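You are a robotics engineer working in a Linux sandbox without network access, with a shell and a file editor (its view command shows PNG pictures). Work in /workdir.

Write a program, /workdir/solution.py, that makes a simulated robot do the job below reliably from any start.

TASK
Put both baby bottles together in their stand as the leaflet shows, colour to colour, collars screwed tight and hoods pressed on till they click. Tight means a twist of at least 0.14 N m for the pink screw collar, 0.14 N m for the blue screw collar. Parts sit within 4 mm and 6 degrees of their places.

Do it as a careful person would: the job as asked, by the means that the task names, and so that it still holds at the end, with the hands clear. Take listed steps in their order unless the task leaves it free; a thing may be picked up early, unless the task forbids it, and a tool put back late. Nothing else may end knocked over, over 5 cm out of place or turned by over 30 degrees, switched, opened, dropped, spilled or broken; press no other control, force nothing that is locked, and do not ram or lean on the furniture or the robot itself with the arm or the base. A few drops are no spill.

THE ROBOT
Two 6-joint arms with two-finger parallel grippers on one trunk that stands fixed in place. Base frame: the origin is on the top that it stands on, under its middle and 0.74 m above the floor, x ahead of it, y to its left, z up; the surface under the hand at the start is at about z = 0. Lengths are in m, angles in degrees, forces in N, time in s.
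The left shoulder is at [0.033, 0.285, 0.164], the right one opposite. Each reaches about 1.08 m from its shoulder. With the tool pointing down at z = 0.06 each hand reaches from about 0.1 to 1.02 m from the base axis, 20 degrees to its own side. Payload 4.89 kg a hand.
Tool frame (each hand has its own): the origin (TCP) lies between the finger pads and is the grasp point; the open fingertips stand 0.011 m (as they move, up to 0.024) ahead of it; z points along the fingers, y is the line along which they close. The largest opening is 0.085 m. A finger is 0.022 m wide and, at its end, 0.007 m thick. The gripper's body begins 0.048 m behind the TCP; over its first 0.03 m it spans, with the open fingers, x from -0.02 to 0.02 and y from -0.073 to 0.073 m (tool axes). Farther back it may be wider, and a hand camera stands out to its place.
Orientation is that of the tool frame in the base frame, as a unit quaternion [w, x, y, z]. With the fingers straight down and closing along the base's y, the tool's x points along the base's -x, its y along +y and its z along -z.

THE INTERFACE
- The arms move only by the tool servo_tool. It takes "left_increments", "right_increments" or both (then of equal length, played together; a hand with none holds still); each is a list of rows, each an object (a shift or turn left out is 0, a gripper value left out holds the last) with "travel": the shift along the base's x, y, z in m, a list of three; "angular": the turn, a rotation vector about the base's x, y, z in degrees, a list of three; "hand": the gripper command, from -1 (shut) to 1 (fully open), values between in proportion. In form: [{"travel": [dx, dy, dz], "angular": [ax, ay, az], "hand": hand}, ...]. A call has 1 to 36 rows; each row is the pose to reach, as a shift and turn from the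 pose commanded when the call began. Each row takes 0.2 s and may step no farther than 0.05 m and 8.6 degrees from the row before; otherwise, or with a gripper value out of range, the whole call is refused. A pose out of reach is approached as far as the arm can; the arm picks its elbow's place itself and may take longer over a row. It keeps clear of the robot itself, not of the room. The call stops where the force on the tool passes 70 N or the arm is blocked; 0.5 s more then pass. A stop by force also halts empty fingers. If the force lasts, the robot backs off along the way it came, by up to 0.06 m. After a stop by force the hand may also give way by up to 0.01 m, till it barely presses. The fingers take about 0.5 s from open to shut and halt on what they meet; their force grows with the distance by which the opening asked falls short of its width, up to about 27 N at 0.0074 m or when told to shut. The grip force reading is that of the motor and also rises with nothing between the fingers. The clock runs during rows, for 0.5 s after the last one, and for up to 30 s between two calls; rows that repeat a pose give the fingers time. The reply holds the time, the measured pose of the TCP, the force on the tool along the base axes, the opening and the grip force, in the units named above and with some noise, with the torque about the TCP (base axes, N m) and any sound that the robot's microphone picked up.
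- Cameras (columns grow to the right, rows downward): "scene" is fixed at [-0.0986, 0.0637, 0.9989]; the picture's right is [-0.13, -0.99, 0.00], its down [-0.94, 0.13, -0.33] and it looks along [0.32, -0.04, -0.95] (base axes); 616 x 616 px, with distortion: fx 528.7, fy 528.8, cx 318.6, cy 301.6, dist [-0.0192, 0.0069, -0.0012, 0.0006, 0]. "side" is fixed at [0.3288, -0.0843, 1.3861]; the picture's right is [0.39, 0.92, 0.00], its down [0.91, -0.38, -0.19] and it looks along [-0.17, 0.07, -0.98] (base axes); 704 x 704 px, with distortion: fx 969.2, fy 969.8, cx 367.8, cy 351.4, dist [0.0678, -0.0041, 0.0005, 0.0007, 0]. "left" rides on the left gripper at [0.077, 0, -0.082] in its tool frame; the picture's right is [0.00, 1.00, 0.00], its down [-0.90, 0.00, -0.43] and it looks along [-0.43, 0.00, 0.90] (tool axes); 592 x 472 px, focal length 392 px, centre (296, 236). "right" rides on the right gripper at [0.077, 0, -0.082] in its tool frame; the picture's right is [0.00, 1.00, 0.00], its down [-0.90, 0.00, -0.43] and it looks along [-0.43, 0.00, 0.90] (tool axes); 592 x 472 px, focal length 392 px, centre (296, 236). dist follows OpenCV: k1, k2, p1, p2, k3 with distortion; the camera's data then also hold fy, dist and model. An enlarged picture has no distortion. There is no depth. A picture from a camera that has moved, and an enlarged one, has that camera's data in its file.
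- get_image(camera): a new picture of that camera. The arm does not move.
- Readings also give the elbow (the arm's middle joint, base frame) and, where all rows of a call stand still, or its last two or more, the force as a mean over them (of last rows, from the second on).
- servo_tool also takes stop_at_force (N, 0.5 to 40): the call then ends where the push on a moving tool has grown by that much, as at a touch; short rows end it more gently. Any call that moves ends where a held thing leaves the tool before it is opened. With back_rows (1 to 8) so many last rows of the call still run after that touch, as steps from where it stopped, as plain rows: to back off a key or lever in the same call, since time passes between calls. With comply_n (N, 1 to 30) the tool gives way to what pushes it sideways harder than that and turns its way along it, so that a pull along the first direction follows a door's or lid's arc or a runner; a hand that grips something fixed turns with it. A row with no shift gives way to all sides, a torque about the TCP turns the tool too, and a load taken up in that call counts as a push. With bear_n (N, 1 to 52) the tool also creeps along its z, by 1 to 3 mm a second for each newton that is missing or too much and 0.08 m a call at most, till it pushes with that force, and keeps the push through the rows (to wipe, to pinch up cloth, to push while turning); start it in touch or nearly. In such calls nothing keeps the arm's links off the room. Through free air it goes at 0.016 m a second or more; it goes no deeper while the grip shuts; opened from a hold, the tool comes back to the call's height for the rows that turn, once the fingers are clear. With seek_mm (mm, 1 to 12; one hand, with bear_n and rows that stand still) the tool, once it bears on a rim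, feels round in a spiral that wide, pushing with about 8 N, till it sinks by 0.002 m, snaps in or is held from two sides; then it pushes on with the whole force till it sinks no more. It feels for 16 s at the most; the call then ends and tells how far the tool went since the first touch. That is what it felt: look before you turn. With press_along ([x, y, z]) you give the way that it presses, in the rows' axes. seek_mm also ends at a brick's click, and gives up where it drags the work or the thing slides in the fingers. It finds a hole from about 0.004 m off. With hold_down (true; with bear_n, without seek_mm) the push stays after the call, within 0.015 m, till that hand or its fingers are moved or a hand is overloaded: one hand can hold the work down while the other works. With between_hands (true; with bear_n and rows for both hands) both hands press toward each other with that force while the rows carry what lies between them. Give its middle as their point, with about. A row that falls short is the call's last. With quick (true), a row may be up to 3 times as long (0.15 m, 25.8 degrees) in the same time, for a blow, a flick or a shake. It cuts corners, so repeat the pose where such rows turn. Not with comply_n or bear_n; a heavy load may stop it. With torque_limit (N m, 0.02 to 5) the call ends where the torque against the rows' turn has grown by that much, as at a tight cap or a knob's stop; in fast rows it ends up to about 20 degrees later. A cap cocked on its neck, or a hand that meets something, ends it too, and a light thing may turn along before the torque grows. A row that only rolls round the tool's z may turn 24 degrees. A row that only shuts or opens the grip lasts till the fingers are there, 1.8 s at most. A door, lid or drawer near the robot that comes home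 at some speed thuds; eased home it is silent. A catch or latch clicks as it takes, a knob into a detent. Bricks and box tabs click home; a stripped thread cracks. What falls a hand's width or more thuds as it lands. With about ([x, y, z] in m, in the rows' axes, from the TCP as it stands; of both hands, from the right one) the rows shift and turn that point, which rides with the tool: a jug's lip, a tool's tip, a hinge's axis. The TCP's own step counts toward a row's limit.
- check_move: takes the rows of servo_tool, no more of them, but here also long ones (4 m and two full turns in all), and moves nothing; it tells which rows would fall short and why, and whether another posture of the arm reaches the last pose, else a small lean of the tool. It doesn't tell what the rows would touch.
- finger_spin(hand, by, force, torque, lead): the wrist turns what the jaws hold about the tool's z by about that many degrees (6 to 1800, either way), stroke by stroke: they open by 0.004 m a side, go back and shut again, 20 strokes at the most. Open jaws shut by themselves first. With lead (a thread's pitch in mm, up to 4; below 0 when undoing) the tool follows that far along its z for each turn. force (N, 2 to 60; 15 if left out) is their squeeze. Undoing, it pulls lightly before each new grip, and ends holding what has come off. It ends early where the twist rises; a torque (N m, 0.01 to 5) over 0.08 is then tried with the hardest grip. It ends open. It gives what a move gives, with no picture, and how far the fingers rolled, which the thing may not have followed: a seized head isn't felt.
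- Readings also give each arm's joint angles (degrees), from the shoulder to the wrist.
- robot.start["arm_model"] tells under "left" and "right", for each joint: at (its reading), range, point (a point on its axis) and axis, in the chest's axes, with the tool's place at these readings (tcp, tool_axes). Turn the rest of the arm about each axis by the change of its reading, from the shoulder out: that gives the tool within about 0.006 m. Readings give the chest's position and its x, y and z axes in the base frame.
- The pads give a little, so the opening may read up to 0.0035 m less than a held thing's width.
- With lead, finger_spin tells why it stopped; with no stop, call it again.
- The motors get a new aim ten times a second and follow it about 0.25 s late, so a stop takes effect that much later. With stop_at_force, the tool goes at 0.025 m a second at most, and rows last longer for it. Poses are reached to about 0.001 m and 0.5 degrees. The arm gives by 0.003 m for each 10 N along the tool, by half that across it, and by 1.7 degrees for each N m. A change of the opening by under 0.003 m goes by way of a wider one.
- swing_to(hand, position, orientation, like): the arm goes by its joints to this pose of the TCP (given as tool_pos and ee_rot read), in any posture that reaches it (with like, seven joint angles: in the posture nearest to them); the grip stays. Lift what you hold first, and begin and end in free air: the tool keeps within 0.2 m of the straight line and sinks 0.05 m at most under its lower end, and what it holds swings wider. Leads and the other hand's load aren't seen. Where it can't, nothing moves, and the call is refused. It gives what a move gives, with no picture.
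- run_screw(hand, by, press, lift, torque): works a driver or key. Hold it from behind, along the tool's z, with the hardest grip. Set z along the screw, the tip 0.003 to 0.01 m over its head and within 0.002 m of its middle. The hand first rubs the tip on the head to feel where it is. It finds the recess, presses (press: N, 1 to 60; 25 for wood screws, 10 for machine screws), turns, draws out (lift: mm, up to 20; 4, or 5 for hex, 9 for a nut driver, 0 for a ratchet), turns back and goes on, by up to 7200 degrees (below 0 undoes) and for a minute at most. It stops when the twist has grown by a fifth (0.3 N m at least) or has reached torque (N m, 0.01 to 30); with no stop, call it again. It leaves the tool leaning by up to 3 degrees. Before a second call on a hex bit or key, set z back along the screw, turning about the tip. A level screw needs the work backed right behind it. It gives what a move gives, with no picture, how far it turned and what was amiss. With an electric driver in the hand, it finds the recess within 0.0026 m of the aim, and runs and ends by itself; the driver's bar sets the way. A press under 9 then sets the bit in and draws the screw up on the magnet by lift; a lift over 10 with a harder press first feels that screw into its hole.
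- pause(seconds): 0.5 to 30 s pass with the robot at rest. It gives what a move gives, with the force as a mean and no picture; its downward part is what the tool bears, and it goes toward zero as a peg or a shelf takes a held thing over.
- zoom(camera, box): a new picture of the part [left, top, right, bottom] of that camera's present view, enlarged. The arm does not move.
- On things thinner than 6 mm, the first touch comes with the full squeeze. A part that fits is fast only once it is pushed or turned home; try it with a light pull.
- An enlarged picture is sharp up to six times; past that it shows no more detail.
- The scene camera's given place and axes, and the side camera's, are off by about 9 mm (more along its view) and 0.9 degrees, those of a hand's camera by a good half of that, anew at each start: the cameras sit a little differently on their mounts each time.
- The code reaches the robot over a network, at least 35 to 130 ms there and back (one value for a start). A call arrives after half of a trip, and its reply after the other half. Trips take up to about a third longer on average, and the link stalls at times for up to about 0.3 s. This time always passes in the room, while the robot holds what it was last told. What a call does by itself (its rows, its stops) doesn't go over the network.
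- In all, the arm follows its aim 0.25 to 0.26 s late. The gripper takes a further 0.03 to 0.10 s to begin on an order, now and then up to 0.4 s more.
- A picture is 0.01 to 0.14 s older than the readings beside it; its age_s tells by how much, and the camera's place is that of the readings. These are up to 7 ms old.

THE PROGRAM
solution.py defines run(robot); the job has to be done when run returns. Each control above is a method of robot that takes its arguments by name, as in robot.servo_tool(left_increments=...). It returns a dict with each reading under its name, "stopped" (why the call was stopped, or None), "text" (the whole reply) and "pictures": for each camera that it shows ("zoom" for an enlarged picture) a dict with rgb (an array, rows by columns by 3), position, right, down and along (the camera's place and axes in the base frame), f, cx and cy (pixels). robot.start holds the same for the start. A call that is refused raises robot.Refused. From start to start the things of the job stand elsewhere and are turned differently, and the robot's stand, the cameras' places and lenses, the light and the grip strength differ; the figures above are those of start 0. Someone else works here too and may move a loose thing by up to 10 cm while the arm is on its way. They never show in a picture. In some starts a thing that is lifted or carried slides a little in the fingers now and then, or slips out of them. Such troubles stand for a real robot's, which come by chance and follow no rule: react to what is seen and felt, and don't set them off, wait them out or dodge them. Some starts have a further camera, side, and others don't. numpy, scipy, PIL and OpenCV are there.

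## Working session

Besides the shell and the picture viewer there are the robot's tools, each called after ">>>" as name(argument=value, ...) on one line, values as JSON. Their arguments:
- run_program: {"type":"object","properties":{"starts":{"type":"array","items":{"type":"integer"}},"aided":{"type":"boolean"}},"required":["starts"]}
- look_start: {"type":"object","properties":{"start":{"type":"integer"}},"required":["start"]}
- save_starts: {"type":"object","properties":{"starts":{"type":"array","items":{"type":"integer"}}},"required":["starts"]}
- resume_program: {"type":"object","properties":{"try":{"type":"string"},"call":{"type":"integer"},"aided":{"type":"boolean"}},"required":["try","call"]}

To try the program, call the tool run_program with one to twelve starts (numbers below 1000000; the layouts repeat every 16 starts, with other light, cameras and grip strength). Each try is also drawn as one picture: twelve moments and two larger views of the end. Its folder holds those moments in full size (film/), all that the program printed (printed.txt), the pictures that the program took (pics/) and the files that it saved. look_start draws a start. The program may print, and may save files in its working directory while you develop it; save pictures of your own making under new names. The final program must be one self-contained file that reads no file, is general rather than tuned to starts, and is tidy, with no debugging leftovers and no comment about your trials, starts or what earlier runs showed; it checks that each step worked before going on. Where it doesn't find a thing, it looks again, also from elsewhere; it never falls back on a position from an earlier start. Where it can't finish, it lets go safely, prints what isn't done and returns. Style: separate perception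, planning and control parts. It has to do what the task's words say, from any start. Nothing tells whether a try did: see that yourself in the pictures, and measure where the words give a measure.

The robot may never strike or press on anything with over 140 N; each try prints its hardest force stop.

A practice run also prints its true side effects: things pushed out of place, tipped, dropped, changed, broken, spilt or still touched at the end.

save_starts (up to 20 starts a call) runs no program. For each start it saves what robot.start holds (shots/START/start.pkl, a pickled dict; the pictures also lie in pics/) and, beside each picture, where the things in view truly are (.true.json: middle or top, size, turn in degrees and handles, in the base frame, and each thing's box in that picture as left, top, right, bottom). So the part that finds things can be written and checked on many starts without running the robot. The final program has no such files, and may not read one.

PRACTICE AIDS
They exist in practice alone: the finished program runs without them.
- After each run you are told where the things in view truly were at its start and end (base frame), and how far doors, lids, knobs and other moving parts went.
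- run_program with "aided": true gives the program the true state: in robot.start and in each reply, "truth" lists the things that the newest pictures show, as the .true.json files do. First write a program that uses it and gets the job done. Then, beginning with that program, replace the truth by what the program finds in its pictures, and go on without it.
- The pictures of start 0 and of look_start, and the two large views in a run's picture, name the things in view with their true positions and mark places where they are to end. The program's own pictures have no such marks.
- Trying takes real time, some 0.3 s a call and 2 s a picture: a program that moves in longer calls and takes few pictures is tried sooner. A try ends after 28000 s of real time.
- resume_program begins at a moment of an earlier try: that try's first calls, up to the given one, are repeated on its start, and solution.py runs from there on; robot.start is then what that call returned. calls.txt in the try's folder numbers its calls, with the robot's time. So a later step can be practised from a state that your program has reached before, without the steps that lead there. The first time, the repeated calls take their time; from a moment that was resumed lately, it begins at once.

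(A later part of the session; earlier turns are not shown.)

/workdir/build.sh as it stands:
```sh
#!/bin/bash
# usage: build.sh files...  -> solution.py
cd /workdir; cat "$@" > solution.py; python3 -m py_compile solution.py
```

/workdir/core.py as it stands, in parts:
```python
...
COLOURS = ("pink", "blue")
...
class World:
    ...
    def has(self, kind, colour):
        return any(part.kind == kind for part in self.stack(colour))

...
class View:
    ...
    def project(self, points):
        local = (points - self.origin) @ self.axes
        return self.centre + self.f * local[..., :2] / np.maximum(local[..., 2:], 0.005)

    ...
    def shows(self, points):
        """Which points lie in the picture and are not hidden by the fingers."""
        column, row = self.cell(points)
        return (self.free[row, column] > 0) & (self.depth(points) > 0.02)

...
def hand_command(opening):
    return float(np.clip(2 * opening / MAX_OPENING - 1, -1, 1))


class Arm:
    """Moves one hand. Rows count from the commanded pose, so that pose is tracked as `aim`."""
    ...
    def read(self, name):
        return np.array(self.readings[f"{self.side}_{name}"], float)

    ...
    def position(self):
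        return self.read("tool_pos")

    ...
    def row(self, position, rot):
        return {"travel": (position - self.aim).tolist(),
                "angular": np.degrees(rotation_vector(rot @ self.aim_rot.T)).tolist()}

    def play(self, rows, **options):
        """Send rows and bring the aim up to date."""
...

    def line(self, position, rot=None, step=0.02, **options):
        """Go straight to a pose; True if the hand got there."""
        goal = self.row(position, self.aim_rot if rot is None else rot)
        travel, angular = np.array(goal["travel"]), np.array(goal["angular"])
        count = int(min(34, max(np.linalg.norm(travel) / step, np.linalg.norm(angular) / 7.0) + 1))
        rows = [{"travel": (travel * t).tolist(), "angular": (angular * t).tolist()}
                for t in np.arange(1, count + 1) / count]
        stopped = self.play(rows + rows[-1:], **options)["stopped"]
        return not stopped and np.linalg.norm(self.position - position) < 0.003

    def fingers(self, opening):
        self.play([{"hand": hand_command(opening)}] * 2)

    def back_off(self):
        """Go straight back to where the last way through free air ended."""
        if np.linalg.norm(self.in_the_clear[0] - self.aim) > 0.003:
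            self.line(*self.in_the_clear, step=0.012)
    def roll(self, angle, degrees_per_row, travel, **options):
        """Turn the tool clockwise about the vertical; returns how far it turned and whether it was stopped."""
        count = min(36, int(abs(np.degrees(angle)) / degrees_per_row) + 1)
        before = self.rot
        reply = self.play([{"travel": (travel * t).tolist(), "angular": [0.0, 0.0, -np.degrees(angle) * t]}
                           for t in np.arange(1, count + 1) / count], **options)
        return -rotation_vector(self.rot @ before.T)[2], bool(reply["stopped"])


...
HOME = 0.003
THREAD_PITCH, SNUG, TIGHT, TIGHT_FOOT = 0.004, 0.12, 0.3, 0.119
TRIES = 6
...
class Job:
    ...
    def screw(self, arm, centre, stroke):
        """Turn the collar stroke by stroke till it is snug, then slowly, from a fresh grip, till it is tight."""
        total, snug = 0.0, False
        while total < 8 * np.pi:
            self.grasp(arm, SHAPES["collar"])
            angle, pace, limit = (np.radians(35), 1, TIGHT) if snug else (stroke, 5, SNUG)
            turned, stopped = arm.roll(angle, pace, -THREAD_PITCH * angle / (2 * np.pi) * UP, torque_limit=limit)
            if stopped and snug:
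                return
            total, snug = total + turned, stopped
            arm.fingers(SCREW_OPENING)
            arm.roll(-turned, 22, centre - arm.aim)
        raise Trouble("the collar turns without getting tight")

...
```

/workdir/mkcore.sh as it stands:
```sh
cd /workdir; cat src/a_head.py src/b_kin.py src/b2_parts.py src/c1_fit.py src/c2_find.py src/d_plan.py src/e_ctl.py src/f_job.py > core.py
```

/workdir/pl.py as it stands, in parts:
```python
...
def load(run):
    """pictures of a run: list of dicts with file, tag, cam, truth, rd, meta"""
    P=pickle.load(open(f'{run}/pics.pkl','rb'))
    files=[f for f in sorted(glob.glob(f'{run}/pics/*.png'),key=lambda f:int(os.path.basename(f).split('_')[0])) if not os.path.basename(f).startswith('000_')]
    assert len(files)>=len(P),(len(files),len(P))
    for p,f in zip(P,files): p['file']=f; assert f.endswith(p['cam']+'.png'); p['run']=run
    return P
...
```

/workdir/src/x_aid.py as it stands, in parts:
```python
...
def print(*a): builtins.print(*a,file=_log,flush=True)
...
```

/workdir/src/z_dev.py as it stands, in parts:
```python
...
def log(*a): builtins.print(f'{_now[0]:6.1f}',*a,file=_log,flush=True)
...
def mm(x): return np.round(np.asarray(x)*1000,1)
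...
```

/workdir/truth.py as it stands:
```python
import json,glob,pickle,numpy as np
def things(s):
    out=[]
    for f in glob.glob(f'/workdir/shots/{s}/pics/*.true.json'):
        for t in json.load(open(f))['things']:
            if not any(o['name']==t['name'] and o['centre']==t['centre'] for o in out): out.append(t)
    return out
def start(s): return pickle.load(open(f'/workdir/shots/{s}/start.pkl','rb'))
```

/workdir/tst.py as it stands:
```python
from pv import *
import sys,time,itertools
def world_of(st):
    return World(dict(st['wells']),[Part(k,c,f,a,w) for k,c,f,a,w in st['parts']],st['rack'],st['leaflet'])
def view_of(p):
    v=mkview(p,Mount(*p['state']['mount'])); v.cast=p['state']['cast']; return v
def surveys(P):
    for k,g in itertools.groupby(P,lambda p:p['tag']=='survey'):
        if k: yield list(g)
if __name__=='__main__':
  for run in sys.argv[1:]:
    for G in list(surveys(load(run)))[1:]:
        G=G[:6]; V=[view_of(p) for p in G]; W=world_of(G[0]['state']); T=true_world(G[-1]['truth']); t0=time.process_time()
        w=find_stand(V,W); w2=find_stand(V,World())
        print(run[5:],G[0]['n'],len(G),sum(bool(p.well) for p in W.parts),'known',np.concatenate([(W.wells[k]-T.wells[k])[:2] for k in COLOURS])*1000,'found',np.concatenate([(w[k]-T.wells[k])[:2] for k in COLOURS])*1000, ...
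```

```bash
cd /workdir && cat > sub.py <<'EOF'
def sub(path, pairs):
    s=open(path).read()
    for a,b in pairs:
        assert s.count(a)==1,(path,a,s.count(a))
        s=s.replace(a,b)
    open(path,'w').write(s)
EOF
python3 - <<'EOF'
from sub import sub
s=open('src/e_ctl.py').read()
i=s.index('    def line('); j=s.index('    def fingers(')
s=s[:i]+'''    def line(self, position, rot=None, step=0.02, **options):
        """Go straight to a pose, with a correction if the hand ends beside it; True if it got there."""
        rot = self.aim_rot if rot is None else rot
        for leeway in (0.002, 0.003):
            travel, angular = (np.array(value) for value in self.row(position, rot).values())
            count = int(min(34, max(np.linalg.norm(travel) / step, np.linalg.norm(angular) / 7.0) + 1))
            rows = [{"travel": (travel * t).tolist(), "angular": (angular * t).tolist()}
                    for t in np.arange(1, count + 1) / count]
            if self.play(rows + rows[-1:], **options)["stopped"]:
                return False
            if np.linalg.norm(self.position - position) < leeway:
                return True
            self.aim = self.position
        return False

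'''+s[j:]
open('src/e_ctl.py','w').write(s)
sub('src/e_ctl.py',[
('returns how far it turned and whether it was stopped.','returns how far it turned and whether the twist stopped it.'),
('bool(reply["stopped"])','"torque" in (reply["stopped"] or "")')])
sub('src/f_job.py',[
('0.004, 0.12, 0.3, 0.119','0.004, 0.12, 0.4, 0.119'),
('''        """Turn the collar stroke by stroke till it is snug, then slowly, from a fresh grip, till it is tight."""
        total, snug = 0.0, False
        while total < 8 * np.pi:
''','''        """Turn the collar stroke by stroke till it is snug, then slowly, till a fresh grip gets it no farther."""
        snug = False
        for _ in range(int(7 * np.pi / stroke) + 6):
'''),
('''            if stopped and snug:
                return
            total, snug = total + turned, stopped
''','''            if snug and stopped and turned < np.radians(5):
                return
            snug = stopped
'''),
])
open('src/x13.py','w').write('''
_line=Arm.line; _dropped=set(); _rng=np.random.default_rng()
def line(self,position,rot=None,step=0.02,**o):
    J=self.robot.job
    if sys._getframe(1).f_code.co_name in('take','g') and J.load and J.load.arm is self and position[2]-self.aim[2]>0.04 and not o and not J.load.part.well:
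        p=J.load.part; key=(p.kind,sum(J.world.has(p.kind,c) for c in COLOURS))
        if key not in _dropped and p.foot[2]<0.03:
            _dropped.add(key); t=position-self.aim; n=int(np.linalg.norm(t)/step+1)
            rows=[{'travel':(t*k/n).tolist()} for k in range(1,n+1)]; rows.append(dict(rows[-1])); rows[-int(_rng.integers(2,5))]['hand']=hand_command(self.width+0.008)
            self.play(rows); log('DROP',p.name,mm(p.foot),mm(t)); self.play([{}]*5); self.fingers(0.0); return True
    return _line(self,position,rot,step,**o)
Arm.line=line
Job.tighten=lambda self,c:self.tight.add(c)
_open=Job.open_steps
def open_steps(self):
    if len(_dropped)==10 and not self.load and self.robot.n>getattr(self,'_n',1e9): return []
    if len(_dropped)==10: self._n=getattr(self,'_n',self.robot.n)
    return _open(self)
Job.open_steps=open_steps
''')
EOF
sh mkcore.sh; ./build.sh core.py src/z_dev.py src/x13.py
```

```text
(no output)
```

```bash
cd /workdir && sed -i '/^Job.tighten=/,$d' src/x13.py && ./build.sh core.py src/z_dev.py src/x13.py && tail -12 solution.py | cut -c1-150
```

```text
_line=Arm.line; _dropped=set(); _rng=np.random.default_rng()
def line(self,position,rot=None,step=0.02,**o):
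    J=self.robot.job
    if sys._getframe(1).f_code.co_name in('take','g') and J.load and J.load.arm is self and position[2]-self.aim[2]>0.04 and not o and not J.load.part
        p=J.load.part; key=(p.kind,sum(J.world.has(p.kind,c) for c in COLOURS))
        if key not in _dropped and p.foot[2]<0.03:
            _dropped.add(key); t=position-self.aim; n=int(np.linalg.norm(t)/step+1)
            rows=[{'travel':(t*k/n).tolist()} for k in range(1,n+1)]; rows.append(dict(rows[-1])); rows[-int(_rng.integers(2,5))]['hand']=hand_command
            self.play(rows); log('DROP',p.name,mm(p.foot),mm(t)); self.play([{}]*5); self.fingers(0.0); return True
    return _line(self,position,rot,step,**o)
Arm.line=line
```

>>> run_program(starts=[50,51,52,53,54,55], aided=true)

```text
start 50: the program ran to its end; ended at 890 s after 385 calls; force stops 0; side effects: none; picture: runs/022_start50/film.png
truly, at the start (base frame, m): bottle stand middle [0.157, -0.064, 0.018], turned -82.0 degrees; pink baby bottle middle [0.28, -0.186, 0.061], turned -111.0 degrees; green vent tube middle [0.304, 0.304, 0.058], turned -87.0 degrees; bottle teat middle [0.061, 0.227, 0.024], turned -127.0 degrees; blue baby bottle middle [0.219, 0.139, 0.061], turned -102.0 degrees; green vent tube middle [0.308, 0.229, 0.058], turned -87.0 degrees; bottle teat middle [0.208, 0.26, 0.024], turned -120.0 degrees; pink screw collar middle [0.035, 0.146, 0.013], turned -80.0 degrees; pink bottle hood middle [0.143, -0.233, 0.026], turned -96.0 degrees; blue screw collar middle [0.031, -0.165, 0.013], turned -122.0 degrees; blue bottle hood middle [0.172, -0.317, 0.026], turned -59.0 degrees; draining rack middle [0.306, 0.267, 0.039], turned -87.0 degrees; leaflet middle [0.453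, -0.047, 0.133], turned -92.0 degrees
truly, at the end (base frame, m): bottle stand middle [0.157, -0.064, 0.018], turned -82.0 degrees; pink baby bottle middle [0.149, -0.006, 0.071], turned -5.0 degrees; green vent tube middle [0.304, 0.304, 0.058], turned -87.0 degrees; bottle teat middle [0.061, 0.228, 0.024], turned -127.0 degrees; blue baby bottle middle [0.124, 0.181, 0.028], turned -104.0 degrees; green vent tube middle [0.308, 0.229, 0.058], turned -87.0 degrees; bottle teat middle [0.208, 0.26, 0.024], turned -120.0 degrees; pink screw collar middle [0.03, 0.145, 0.013], turned -77.0 degrees; pink bottle hood middle [0.143, -0.233, 0.026], turned -96.0 degrees; blue screw collar middle [0.031, -0.165, 0.013], turned -122.0 degrees; blue bottle hood middle [0.172, -0.317, 0.026], turned -59.0 degrees; draining rack middle [0.306, 0.267, 0.039], turned -87.0 degrees
Stopped: the blue bottle is no longer where it was. Not done: put the bottle of the blue bottle in place, and the steps after that.

start 51: the program ran to its end; ended at 698 s after 374 calls; force stops 0; side effects: none; picture: runs/022_start51/film.png
truly, at the start (base frame, m): bottle stand middle [0.19, -0.054, 0.018], turned -104.0 degrees; pink baby bottle middle [0.29, -0.265, 0.061], turned -93.0 degrees; green vent tube middle [0.231, 0.318, 0.058], turned -78.0 degrees; bottle teat middle [0.006, 0.288, 0.024], turned -111.0 degrees; blue baby bottle middle [0.138, 0.156, 0.061], turned -95.0 degrees; green vent tube middle [0.247, 0.243, 0.058], turned -78.0 degrees; bottle teat middle [0.11, 0.253, 0.024], turned -63.0 degrees; pink screw collar middle [0.003, 0.107, 0.013], turned -77.0 degrees; pink bottle hood middle [0.156, -0.228, 0.026], turned -120.0 degrees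; blue screw collar middle [0.022, -0.104, 0.013], turned -57.0 degrees; blue bottle hood middle [0.22, -0.394, 0.026], turned -123.0 degrees; leaflet middle [0.469, -0.161, 0.133], turned -99.0 degrees; draining rack middle [0.239, 0.281, 0.039], turned -78.0 degrees
truly, at the end (base frame, m): bottle stand middle [0.19, -0.054, 0.018], turned -104.0 degrees; pink baby bottle middle [0.204, 0.003, 0.071], turned -74.0 degrees; green vent tube middle [0.177, -0.11, 0.106], turned -26.0 degrees; bottle teat middle [0.006, 0.288, 0.024], turned -111.0 degrees; blue baby bottle middle [0.176, -0.11, 0.071], turned -54.0 degrees; green vent tube middle [0.204, 0.002, 0.106], turned -93.0 degrees; bottle teat middle [0.166, 0.236, 0.012], turned -98.0 degrees; pink screw collar middle [0.003, 0.107, 0.013], turned -77.0 degrees; pink bottle hood middle [0.156, -0.228, 0.026], turned -120.0 degrees; blue screw collar middle [0.022, -0.104, 0.013], turned -57.0 degrees; blue bottle hood middle [0.22, -0.394, 0.026], turned -123.0 degrees; leaflet middle [0.469, -0.161, 0.133], turned -99.0 degrees; draining rack middle [0.239, 0.281, 0.039], turned -78.0 degrees
Stopped: the yellow teat is no longer where it was. Not done: put the teat of the pink bottle in place; put the teat of the blue bottle in place, and the steps after that.

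start 52: the program ran to its end; ended at 1218 s after 716 calls; force stops 0; side effects: none; picture: runs/022_start52/film.png
truly, at the start (base frame, m): bottle stand middle [0.165, -0.005, 0.018], turned -103.0 degrees; pink baby bottle middle [0.174, -0.209, 0.061], turned -52.0 degrees; green vent tube middle [0.244, 0.323, 0.058], turned -66.0 degrees; bottle teat middle [0.034, 0.301, 0.024], turned -123.0 degrees; blue baby bottle middle [0.149, 0.177, 0.061], turned -99.0 degrees; green vent tube middle [0.275, 0.254, 0.058], turned -66.0 degrees; bottle teat middle [0.15, 0.309, 0.024], turned -108.0 degrees; pink screw collar middle [0.031, 0.158, 0.013], turned -97.0 degrees; pink bottle hood middle [0.172, -0.332, 0.026], turned -72.0 degrees; blue screw collar middle [0.061, -0.259, 0.013], turned -116.0 degrees; blue bottle hood middle [0.296, -0.31, 0.026], turned -93.0 degrees; leaflet middle [0.474, -0.153, 0.133], turned -84.0 degrees; draining rack middle [0.26, 0.288, 0.039], turned -66.0 degrees
truly, at the end (base frame, m): bottle stand middle [0.164, -0.006, 0.018], turned -104.0 degrees; pink baby bottle middle [0.178, 0.05, 0.071], turned -77.0 degrees; green vent tube middle [0.151, -0.061, 0.106], turned -80.0 degrees; blue baby bottle middle [0.15, -0.061, 0.071], turned -95.0 degrees; green vent tube middle [0.179, 0.05, 0.106], turned -135.0 degrees; pink screw collar middle [0.178, 0.05, 0.132], turned -141.0 degrees; pink bottle hood middle [0.178, 0.05, 0.165], turned 125.0 degrees; leaflet middle [0.474, -0.153, 0.133], turned -84.0 degrees; draining rack middle [0.259, 0.288, 0.039], turned -65.0 degrees

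start 53: the program ran to its end; ended at 1385 s after 788 calls; force stops 0; side effects: none; picture: runs/022_start53/film.png
truly, at the start (base frame, m): bottle stand middle [0.191, -0.016, 0.018], turned -87.0 degrees; pink baby bottle middle [0.218, -0.186, 0.061], turned -82.0 degrees; green vent tube middle [0.267, 0.253, 0.058], turned -96.0 degrees; bottle teat middle [0.123, 0.244, 0.024], turned -95.0 degrees; blue baby bottle middle [0.075, 0.128, 0.061], turned -66.0 degrees; green vent tube middle [0.259, 0.178, 0.058], turned -96.0 degrees; bottle teat middle [0.17, 0.319, 0.024], turned -92.0 degrees; pink screw collar middle [-0.013, 0.191, 0.013], turned -82.0 degrees; pink bottle hood middle [0.085, -0.222, 0.026], turned -62.0 degrees; blue screw collar middle [0.064, -0.127, 0.013], turned -99.0 degrees; blue bottle hood middle [0.253, -0.289, 0.026], turned -70.0 degrees; draining rack middle [0.263, 0.215, 0.039], turned -96.0 degrees; leaflet middle [0.446, 0.034, 0.133], turned -92.0 degrees
truly, at the end (base frame, m): bottle stand middle [0.192, -0.016, 0.018], turned -87.0 degrees; pink baby bottle middle [0.189, 0.041, 0.071], turned -20.0 degrees; bottle teat middle [0.189, 0.042, 0.158], turned 92.0 degrees; blue baby bottle middle [0.195, -0.073, 0.071], turned -8.0 degrees; green vent tube middle [0.189, 0.042, 0.106], turned -163.0 degrees; pink screw collar middle [0.189, 0.041, 0.132], turned -5.0 degrees; pink bottle hood middle [-0.02, -0.103, 0.027], turned 92.0 degrees; blue screw collar middle [0.195, -0.073, 0.132], turned -156.0 degrees; blue bottle hood middle [0.195, -0.073, 0.166], turned -40.0 degrees; draining rack middle [0.263, 0.215, 0.039], turned -96.0 degrees
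Stopped: the pink hood is no longer where it was. Not done: put the hood of the pink bottle in place, and the steps after that.

start 54: the program ran to its end; ended at 793 s after 350 calls; force stops 0; side effects: none; picture: runs/022_start54/film.png
truly, at the start (base frame, m): bottle stand middle [0.178, -0.058, 0.018], turned -99.0 degrees; pink baby bottle middle [0.353, -0.211, 0.061], turned -103.0 degrees; green vent tube middle [0.303, 0.207, 0.058], turned -78.0 degrees; bottle teat middle [-0.005, 0.266, 0.024], turned -61.0 degrees; blue baby bottle middle [0.186, 0.184, 0.061], turned -129.0 degrees; green vent tube middle [0.318, 0.132, 0.058], turned -78.0 degrees; bottle teat middle [0.21, 0.276, 0.024], turned -105.0 degrees; pink screw collar middle [0.055, 0.099, 0.013], turned -111.0 degrees; pink bottle hood middle [0.098, -0.257, 0.026], turned -107.0 degrees; blue screw collar middle [0.031, -0.098, 0.013], turned -101.0 degrees; blue bottle hood middle [0.248, -0.281, 0.026], turned -63.0 degrees; leaflet middle [0.478, 0.085, 0.133], turned -90.0 degrees; draining rack middle [0.311, 0.17, 0.039], turned -78.0 degrees
truly, at the end (base frame, m): bottle stand middle [0.178, -0.058, 0.018], turned -99.0 degrees; pink baby bottle middle [0.188, 0.0, 0.071], turned -90.0 degrees; green vent tube middle [0.303, 0.207, 0.058], turned -78.0 degrees; bottle teat middle [-0.005, 0.266, 0.024], turned -61.0 degrees; blue baby bottle middle [0.113, 0.242, 0.029], turned -128.0 degrees; green vent tube middle [0.318, 0.132, 0.058], turned -78.0 degrees; bottle teat middle [0.21, 0.276, 0.024], turned -105.0 degrees; pink screw collar middle [0.055, 0.099, 0.013], turned -111.0 degrees; pink bottle hood middle [0.098, -0.257, 0.026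], turned -107.0 degrees; blue screw collar middle [0.031, -0.098, 0.013], turned -101.0 degrees; blue bottle hood middle [0.248, -0.281, 0.026], turned -63.0 degrees; leaflet middle [0.478, 0.085, 0.133], turned -90.0 degrees; draining rack middle [0.311, 0.17, 0.039], turned -78.0 degrees
Stopped: no clear path for the left arm. Not done: put the bottle of the blue bottle in place, and the steps after that.
The hands could not be cleared: no clear path for the left arm.

start 55: the program ran to its end; ended at 1043 s after 445 calls; force stops 0; side effects: none; picture: runs/022_start55/film.png
truly, at the start (base frame, m): bottle stand middle [0.153, -0.065, 0.018], turned -64.0 degrees; pink baby bottle middle [0.212, -0.239, 0.061], turned -118.0 degrees; green vent tube middle [0.228, 0.338, 0.058], turned -79.0 degrees; bottle teat middle [-0.008, 0.267, 0.024], turned -89.0 degrees; blue baby bottle middle [0.235, 0.142, 0.061], turned -68.0 degrees; green vent tube middle [0.243, 0.263, 0.058], turned -79.0 degrees; bottle teat middle [0.074, 0.208, 0.024], turned -68.0 degrees; pink screw collar middle [-0.007, 0.177, 0.013], turned -115.0 degrees; pink bottle hood middle [0.07, -0.242, 0.026], turned -110.0 degrees; blue screw collar middle [-0.006, -0.132, 0.013], turned -103.0 degrees; blue bottle hood middle [0.229, -0.366, 0.026], turned -112.0 degrees; leaflet middle [0.405, -0.076, 0.133], turned -90.0 degrees
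truly, at the end (base frame, m): bottle stand middle [0.153, -0.065, 0.018], turned -64.0 degrees; pink baby bottle middle [0.149, -0.283, 0.029], turned -61.0 degrees; green vent tube middle [0.228, 0.338, 0.058], turned -79.0 degrees; bottle teat middle [-0.008, 0.267, 0.024], turned -89.0 degrees; blue baby bottle middle [0.178, -0.117, 0.071], turned -119.0 degrees; green vent tube middle [0.243, 0.263, 0.058], turned -79.0 degrees; bottle teat middle [0.074, 0.208, 0.024], turned -68.0 degrees; pink screw collar middle [-0.007, 0.177, 0.013], turned -115.0 degrees; pink bottle hood middle [0.065, -0.239, 0.026], turned -108.0 degrees; blue screw collar middle [-0.006, -0.132, 0.013], turned -103.0 degrees; blue bottle hood middle [0.229, -0.366, 0.026], turned -112.0 degrees; draining rack middle [0.235, 0.3, 0.039], turned -79.0 degrees; leaflet middle [0.405, -0.076, 0.133], turned -90.0 degrees
Stopped: no bottle for the pink bottle is in sight. Not done: put the bottle of the pink bottle in place, and the steps after that.
```

```bash
cd /workdir; for d in runs/022_*; do echo "== $d"; grep -E "DROP|JUMP|STAND|home False|roll|heard" $d/log.txt | grep -v "heard: snap" | awk '/JUMP/{last=$0;next} {if(last)print last; last=""; print} END{if(last)print last}' | sed -E 's/\[[^]]*\] -> /-> /; s/hand dist.*//' | cut -c1-130 | head -28; done
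```

```text
== runs/022_start50
  78.4   JUMP 39 pink baby bottle -> [0.283, -0.184, 0.061] tilt 0 
  78.4 DROP pink bottle [ 279.9 -185.7    7.7] [ 0.  0. 87.]
 172.7   JUMP 91 blue baby bottle -> [0.124, 0.182, 0.028] tilt 90 
 172.7 DROP blue bottle [217.7 139.3   8. ] [ 0.  0. 87.]
== runs/022_start51
  78.4   JUMP 38 pink baby bottle -> [0.291, -0.266, 0.061] tilt 0 
  78.4 DROP pink bottle [ 290.8 -265.8    7.1] [ 0.  0. 87.]
 166.9   JUMP 88 blue baby bottle -> [0.138, 0.154, 0.061] tilt 0 
 166.9 DROP blue bottle [137.8 155.    7.5] [ 0.  0. 87.]
 254.6   JUMP 138 green vent tube -> [0.246, 0.244, 0.058] tilt 0 
 254.6 DROP green vent [248.2 243.3  23.7] [ 0.  0. 87.]
 336.7   JUMP 188 green vent tube -> [0.231, 0.317, 0.058] tilt 0 
 336.7 DROP green vent [230.6 317.3  24.8] [ 0.  0. 87.]
 430.8   JUMP 240 bottle teat -> [0.166, 0.238, 0.013] tilt 112 
 430.8 DROP yellow teat [110.4 252.9   7.9] [  4.2 -23.6  65.8]
== runs/022_start52
  77.5   JUMP 40 pink baby bottle -> [0.174, -0.209, 0.061] tilt 0 
  77.5 DROP pink bottle [ 174.3 -210.5    8.3] [ 0.  0. 87.]
 172.4   JUMP 97 blue baby bottle -> [0.147, 0.178, 0.061] tilt 0 
 172.4 DROP blue bottle [149.5 177.1   7.5] [ 0.  0. 87.]
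 256.9   JUMP 149 green vent tube -> [0.276, 0.256, 0.058] tilt 0 
 256.9 DROP green vent [274.5 253.5  23.6] [ 0.  0. 87.]
 337.2   JUMP 200 green vent tube -> [0.242, 0.322, 0.058] tilt 0 
 337.2 DROP green vent [245.  322.8  23.8] [ 0.  0. 87.]
 422.1   JUMP 253 bottle teat -> [0.149, 0.311, 0.024] tilt 0 
 422.1 DROP yellow teat [148.6 310.    7.3] [ 0.  0. 70.]
 508.9   JUMP 306 bottle teat -> [0.014, 0.265, 0.024] tilt 0 
 508.9 DROP yellow teat [ 33.6 302.2   7.9] [-22.5 -39.   53.6]
 594.7   JUMP 359 pink screw collar -> [0.029, 0.163, 0.013] tilt 0 
 594.7 DROP pink collar [ 29.7 158.9   8.3] [ 0.  0. 70.]
 684.5   JUMP 414 blue screw collar -> [0.049, -0.252, 0.013] tilt 0 
 684.5 DROP blue collar [  61.2 -257.9    8. ] [ 0.  0. 70.]
 877.3    roll 753 True 5 [-0.39 -0.31 -0.06] [-1.4  0.3  3.2]
 887.0    roll 767 True 1 [0.07 0.11 0.13] [ 1.2 -0.6  0.5]
 891.8    roll 768 True 1 [ 0.06 -0.06 -0.2 ] [-0.4 -0.4  0.6]
1012.2    roll 703 True 5 [ 0.01  0.   -0.17] [ 0.5  0.1 -0.5]
1021.5    roll 720 True 1 [-0.03  0.01 -0.07] [0.5 0.  0.7]
1025.8    roll 721 True 1 [0.   0.   0.03] [-0.1 -0.2  0.4]
1049.5   JUMP 613 pink bottle hood -> [0.179, -0.307, 0.026] tilt 0 
1049.5 DROP pink hood [ 171.6 -333.8    7.4] [13.7 37.6 69.3]
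1141.9   JUMP 666 blue bottle hood -> [0.282, -0.334, 0.026] tilt 0 
1141.9 DROP blue hood [ 295.3 -309.9    7.4] [ 0.  0. 80.]
== runs/022_start53
  78.7   JUMP 40 pink baby bottle -> [0.217, -0.185, 0.061] tilt 0 
  78.7 DROP pink bottle [ 217.  -184.7    8.3] [ 0.  0. 87.]
 173.8   JUMP 95 blue baby bottle -> [0.074, 0.13, 0.061] tilt 1 
 173.8 DROP blue bottle [ 73.1 127.7   8.1] [ 0.  0. 87.]
 257.7   JUMP 147 green vent tube -> [0.26, 0.178, 0.058] tilt 0 
 257.7 DROP green vent [258.3 177.   23.9] [ 0.  0. 87.]
 336.9   JUMP 197 green vent tube -> [0.265, 0.252, 0.058] tilt 0 
 336.9 DROP green vent [267.  251.7  24.6] [ 0.  0. 87.]
 417.8   JUMP 248 bottle teat -> [0.123, 0.238, 0.024] tilt 0 
 417.8 DROP yellow teat [123.6 244.2   8.2] [  0.  -23.9  65.8]
 506.2   JUMP 300 bottle teat -> [0.177, 0.305, 0.024] tilt 0 
 506.2 DROP yellow teat [170.9 318.6   9. ] [ 12.  -20.7  65.8]
 591.1   JUMP 351 pink screw collar -> [-0.028, 0.191, 0.013] tilt 0 
 591.1 DROP pink collar [-13.8 191.2   7.8] [ -2.1 -12.   68.9]
 679.4   JUMP 403 blue screw collar -> [0.07, -0.119, 0.013] tilt 0 
 679.4 DROP blue collar [  63.5 -127.1    8.1] [ 0.  0. 70.]
 864.6    roll 704 True 5 [-0.02  0.   -0.1 ] [0.1 0.2 0.3]
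 874.0    roll 725 True 1 [0.05 0.   0.  ] [-0.3  0.3  0.5]
 878.3    roll 726 True 1 [-0.01 -0.02  0.03] [ 0.  -0.8 -0.9]
1000.9    roll 703 True 5 [ 0.02 -0.06 -0.12] [-0.3  0.4  0.1]
1009.7    roll 721 True 1 [-0.01  0.02  0.  ] [1.1 0.7 0.6]
1014.0    roll 723 True 1 [-0.03  0.08 -0.07] [ 0.9 -0.3  1.1]
1043.2   JUMP 600 pink bottle hood -> [0.059, -0.067, 0.027] tilt 97 
1043.2 DROP pink hood [  84.7 -220.8    8. ] [ 0.  27.4 75.2]
1046.1   JUMP 602 pink bottle hood -> [-0.02, -0.103, 0.027] tilt 97 
== runs/022_start54
  77.8   JUMP 39 pink baby bottle -> [0.353, -0.211, 0.062] tilt 1 
  77.8 DROP pink bottle [ 353.  -211.5    7.8] [ 0.  0. 87.]
 163.1   JUMP 89 blue baby bottle -> [0.11, 0.244, 0.031] tilt 89 
 163.1 DROP blue bottle [186.2 184.4   8.3] [ 0.  0. 87.]
 164.7   JUMP 90 blue baby bottle -> [0.113, 0.242, 0.029] tilt 90 
== runs/022_start55
  77.2   JUMP 40 pink baby bottle -> [0.138, -0.265, 0.029] tilt 90 
  77.2 DROP pink bottle [ 212.3 -238.8    7.5] [ 0.  0. 87.]
  78.7   JUMP 41 pink baby bottle -> [0.149, -0.283, 0.029] tilt 90 
```

```bash
cd /workdir && grep -E "TROUBLE|stock|TAKE|locate" runs/022_start54/log.txt | tail -n +9 | cut -c1-200 | head -24; cat mont.py tw.py; python3 - <<'EOF'
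from tst import *
ims=[]
for s,kind in ((50,'blue baby'),(51,'teat'),(53,'pink bottle hood'),(55,'pink baby')):
    G=list(surveys(load(f'runs/022_start{s}')))[-1][:6]
    t=[t for t in G[-1]['truth'] if t['tilt']>30 and 'leaflet' not in t['name']][0]; print(t)
    for p in G:
        v=view_of(p); c=np.array(t['centre'])
        if v.shows(c):
            u=v.project(c); ims.append(cv2.resize(cv2.getRectSubPix(cv2.cvtColor(v.rgb,cv2.COLOR_RGB2BGR),(170,170),tuple(map(float,u))),None,fx=1.3,fy=1.3))
ims+= [ims[0]*0]*(-len(ims)%5)
cv2.imwrite('view/a.png',np.vstack([np.hstack(ims[i:i+5]) for i in range(0,len(ims),5)]))
EOF
```

```text
 126.5    locate 21 pink bottle True 0.81/1.00 [ 353.8 -212.2    0. ] err [-0.2 -0.2  0. ] tilt 0.0(0)
 148.1    locate 24 pink bottle True 0.64/0.74 [187.9  -0.    9.7] err [-0.1 -0.  -0.3] tilt 0.0(0)
 148.1 TAKE 80 blue bottle [0.1854 0.1844 0.    ] left yaw -40 lean -0 merit 18.0
 153.2    locate 25 blue bottle True 0.56/1.00 [186.2 184.5   0. ] err [0.2 0.5 0. ] tilt 0.0(0)
 154.5    locate 26 blue bottle True 0.57/1.00 [186.2 184.2   0. ] err [0.2 0.2 0. ] tilt 0.0(0)
 166.0 TROUBLE 91 the blue bottle slipped out of the fingers
 200.1 stock False 6 leaflet [ 0.384  0.086 -0.01 ] [] 9
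 233.0 stock False 12 leaflet [ 0.384  0.086 -0.01 ] [] 9
 283.6 stock False 18 leaflet [0.384 0.086 0.   ] [] 9
 283.6 TROUBLE 146 no bottle for the blue bottle is in sight
 331.5 stock False 6 leaflet [ 0.384  0.086 -0.01 ] [] 9
 364.1 stock False 12 leaflet [ 0.384  0.086 -0.01 ] [] 9
 415.1 stock False 18 leaflet [0.384 0.084 0.   ] [] 9
 415.1 TROUBLE 200 no bottle for the blue bottle is in sight
 464.6 stock False 6 leaflet [0.384 0.086 0.   ] [] 9
 497.4 stock False 12 leaflet [ 0.384  0.086 -0.01 ] [] 9
 548.7 stock False 18 leaflet [0.384 0.086 0.   ] [] 9
 548.7 TROUBLE 254 no bottle for the blue bottle is in sight
 595.3 stock False 6 leaflet [ 0.384  0.086 -0.01 ] [] 9
 627.5 stock False 12 leaflet [ 0.384  0.086 -0.01 ] [] 9
 677.8 stock False 18 leaflet [ 0.384  0.086 -0.01 ] [] 9
 677.8 TROUBLE 308 no bottle for the blue bottle is in sight
 724.8 stock False 6 leaflet [ 0.384  0.086 -0.01 ] [] 9
 757.8 stock True 12 leaflet [ 0.384  0.086 -0.01 ] [('blue bottle', 'err [ 16.5 -30.   32. ] tilt 0.0(90)')] 10
import cv2,sys,numpy as np
def mont(files,out,cols=4,w=350,labels=True):
    ims=[]
    for f in files:
        im=cv2.imread(f) if isinstance(f,str) else f
        h=int(im.shape[0]*w/im.shape[1]); im=cv2.resize(im,(w,h),interpolation=cv2.INTER_AREA if im.shape[1]>w else cv2.INTER_CUBIC)
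        if labels and isinstance(f,str): cv2.putText(im,f.split('/')[-1][:-4],(3,14),0,0.45,(0,0,255),1)
        ims.append(im)
    H=max(i.shape[0] for i in ims)
    ims=[np.pad(i,((0,H-i.shape[0]),(0,0),(0,0))) for i in ims]
    while len(ims)%cols: ims.append(np.zeros_like(ims[0]))
    cv2.imwrite(out,np.vstack([np.hstack(ims[i:i+cols]) for i in range(0,len(ims),cols)]))
if __name__=='__main__':
    mont(sys.argv[4:],sys.argv[1],int(sys.argv[2]),int(sys.argv[3]))
from core import *
from truth import *
def true_world(T):
    W=World()
    for t in T:
        n=t['name']; c=np.array(t['centre'],float); y=np.radians(t['yaw'])
        if n=='bottle stand':
            d=np.array([np.cos(y),np.sin(y),0])*0.058; c[2]=0; W.wells={'pink':c-d,'blue':c+d}
        elif n=='leaflet':
            y+=np.pi/2; W.leaflet=np.array([c[0]-0.0965*np.cos(y),c[1]-0.0965*np.sin(y),y])
        elif n=='draining rack': W.rack=np.array([c[0],c[1],y])
        else:
            kind={'baby':'bottle','vent':'vent','teat':'teat','collar':'collar','hood':'hood'}
            k=next(v for a,v in kind.items() if a in n)
            col=n.split()[0] if k!='teat' else 'yellow'
            W.parts.append(Part(k,col,np.array([c[0],c[1],t['foot_top_z'][0]])))
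    return W
def layout(s):
    T=things(s)
    if len(T)<13: T=things(s+16)
    return true_world(T)
{'name': 'blue baby bottle', 'centre': [0.124, 0.181, 0.028], 'size': [0.058, 0.058, 0.122], 'yaw': -104.0, 'tilt': 90, 'foot_top_z': [-0.013, 0.069]}
{'name': 'bottle teat', 'centre': [0.166, 0.236, 0.012], 'size': [0.044, 0.044, 0.047], 'yaw': -98.0, 'tilt': 110, 'foot_top_z': [-0.021, 0.046]}
{'name': 'pink bottle hood', 'centre': [-0.02, -0.103, 0.027], 'size': [0.055, 0.055, 0.051], 'yaw': 92.0, 'tilt': 97, 'foot_top_z': [-0.006, 0.059]}
{'name': 'pink baby bottle', 'centre': [0.149, -0.283, 0.029], 'size': [0.058, 0.058, 0.122], 'yaw': -61.0, 'tilt': 90, 'foot_top_z': [-0.008, 0.066]}
```

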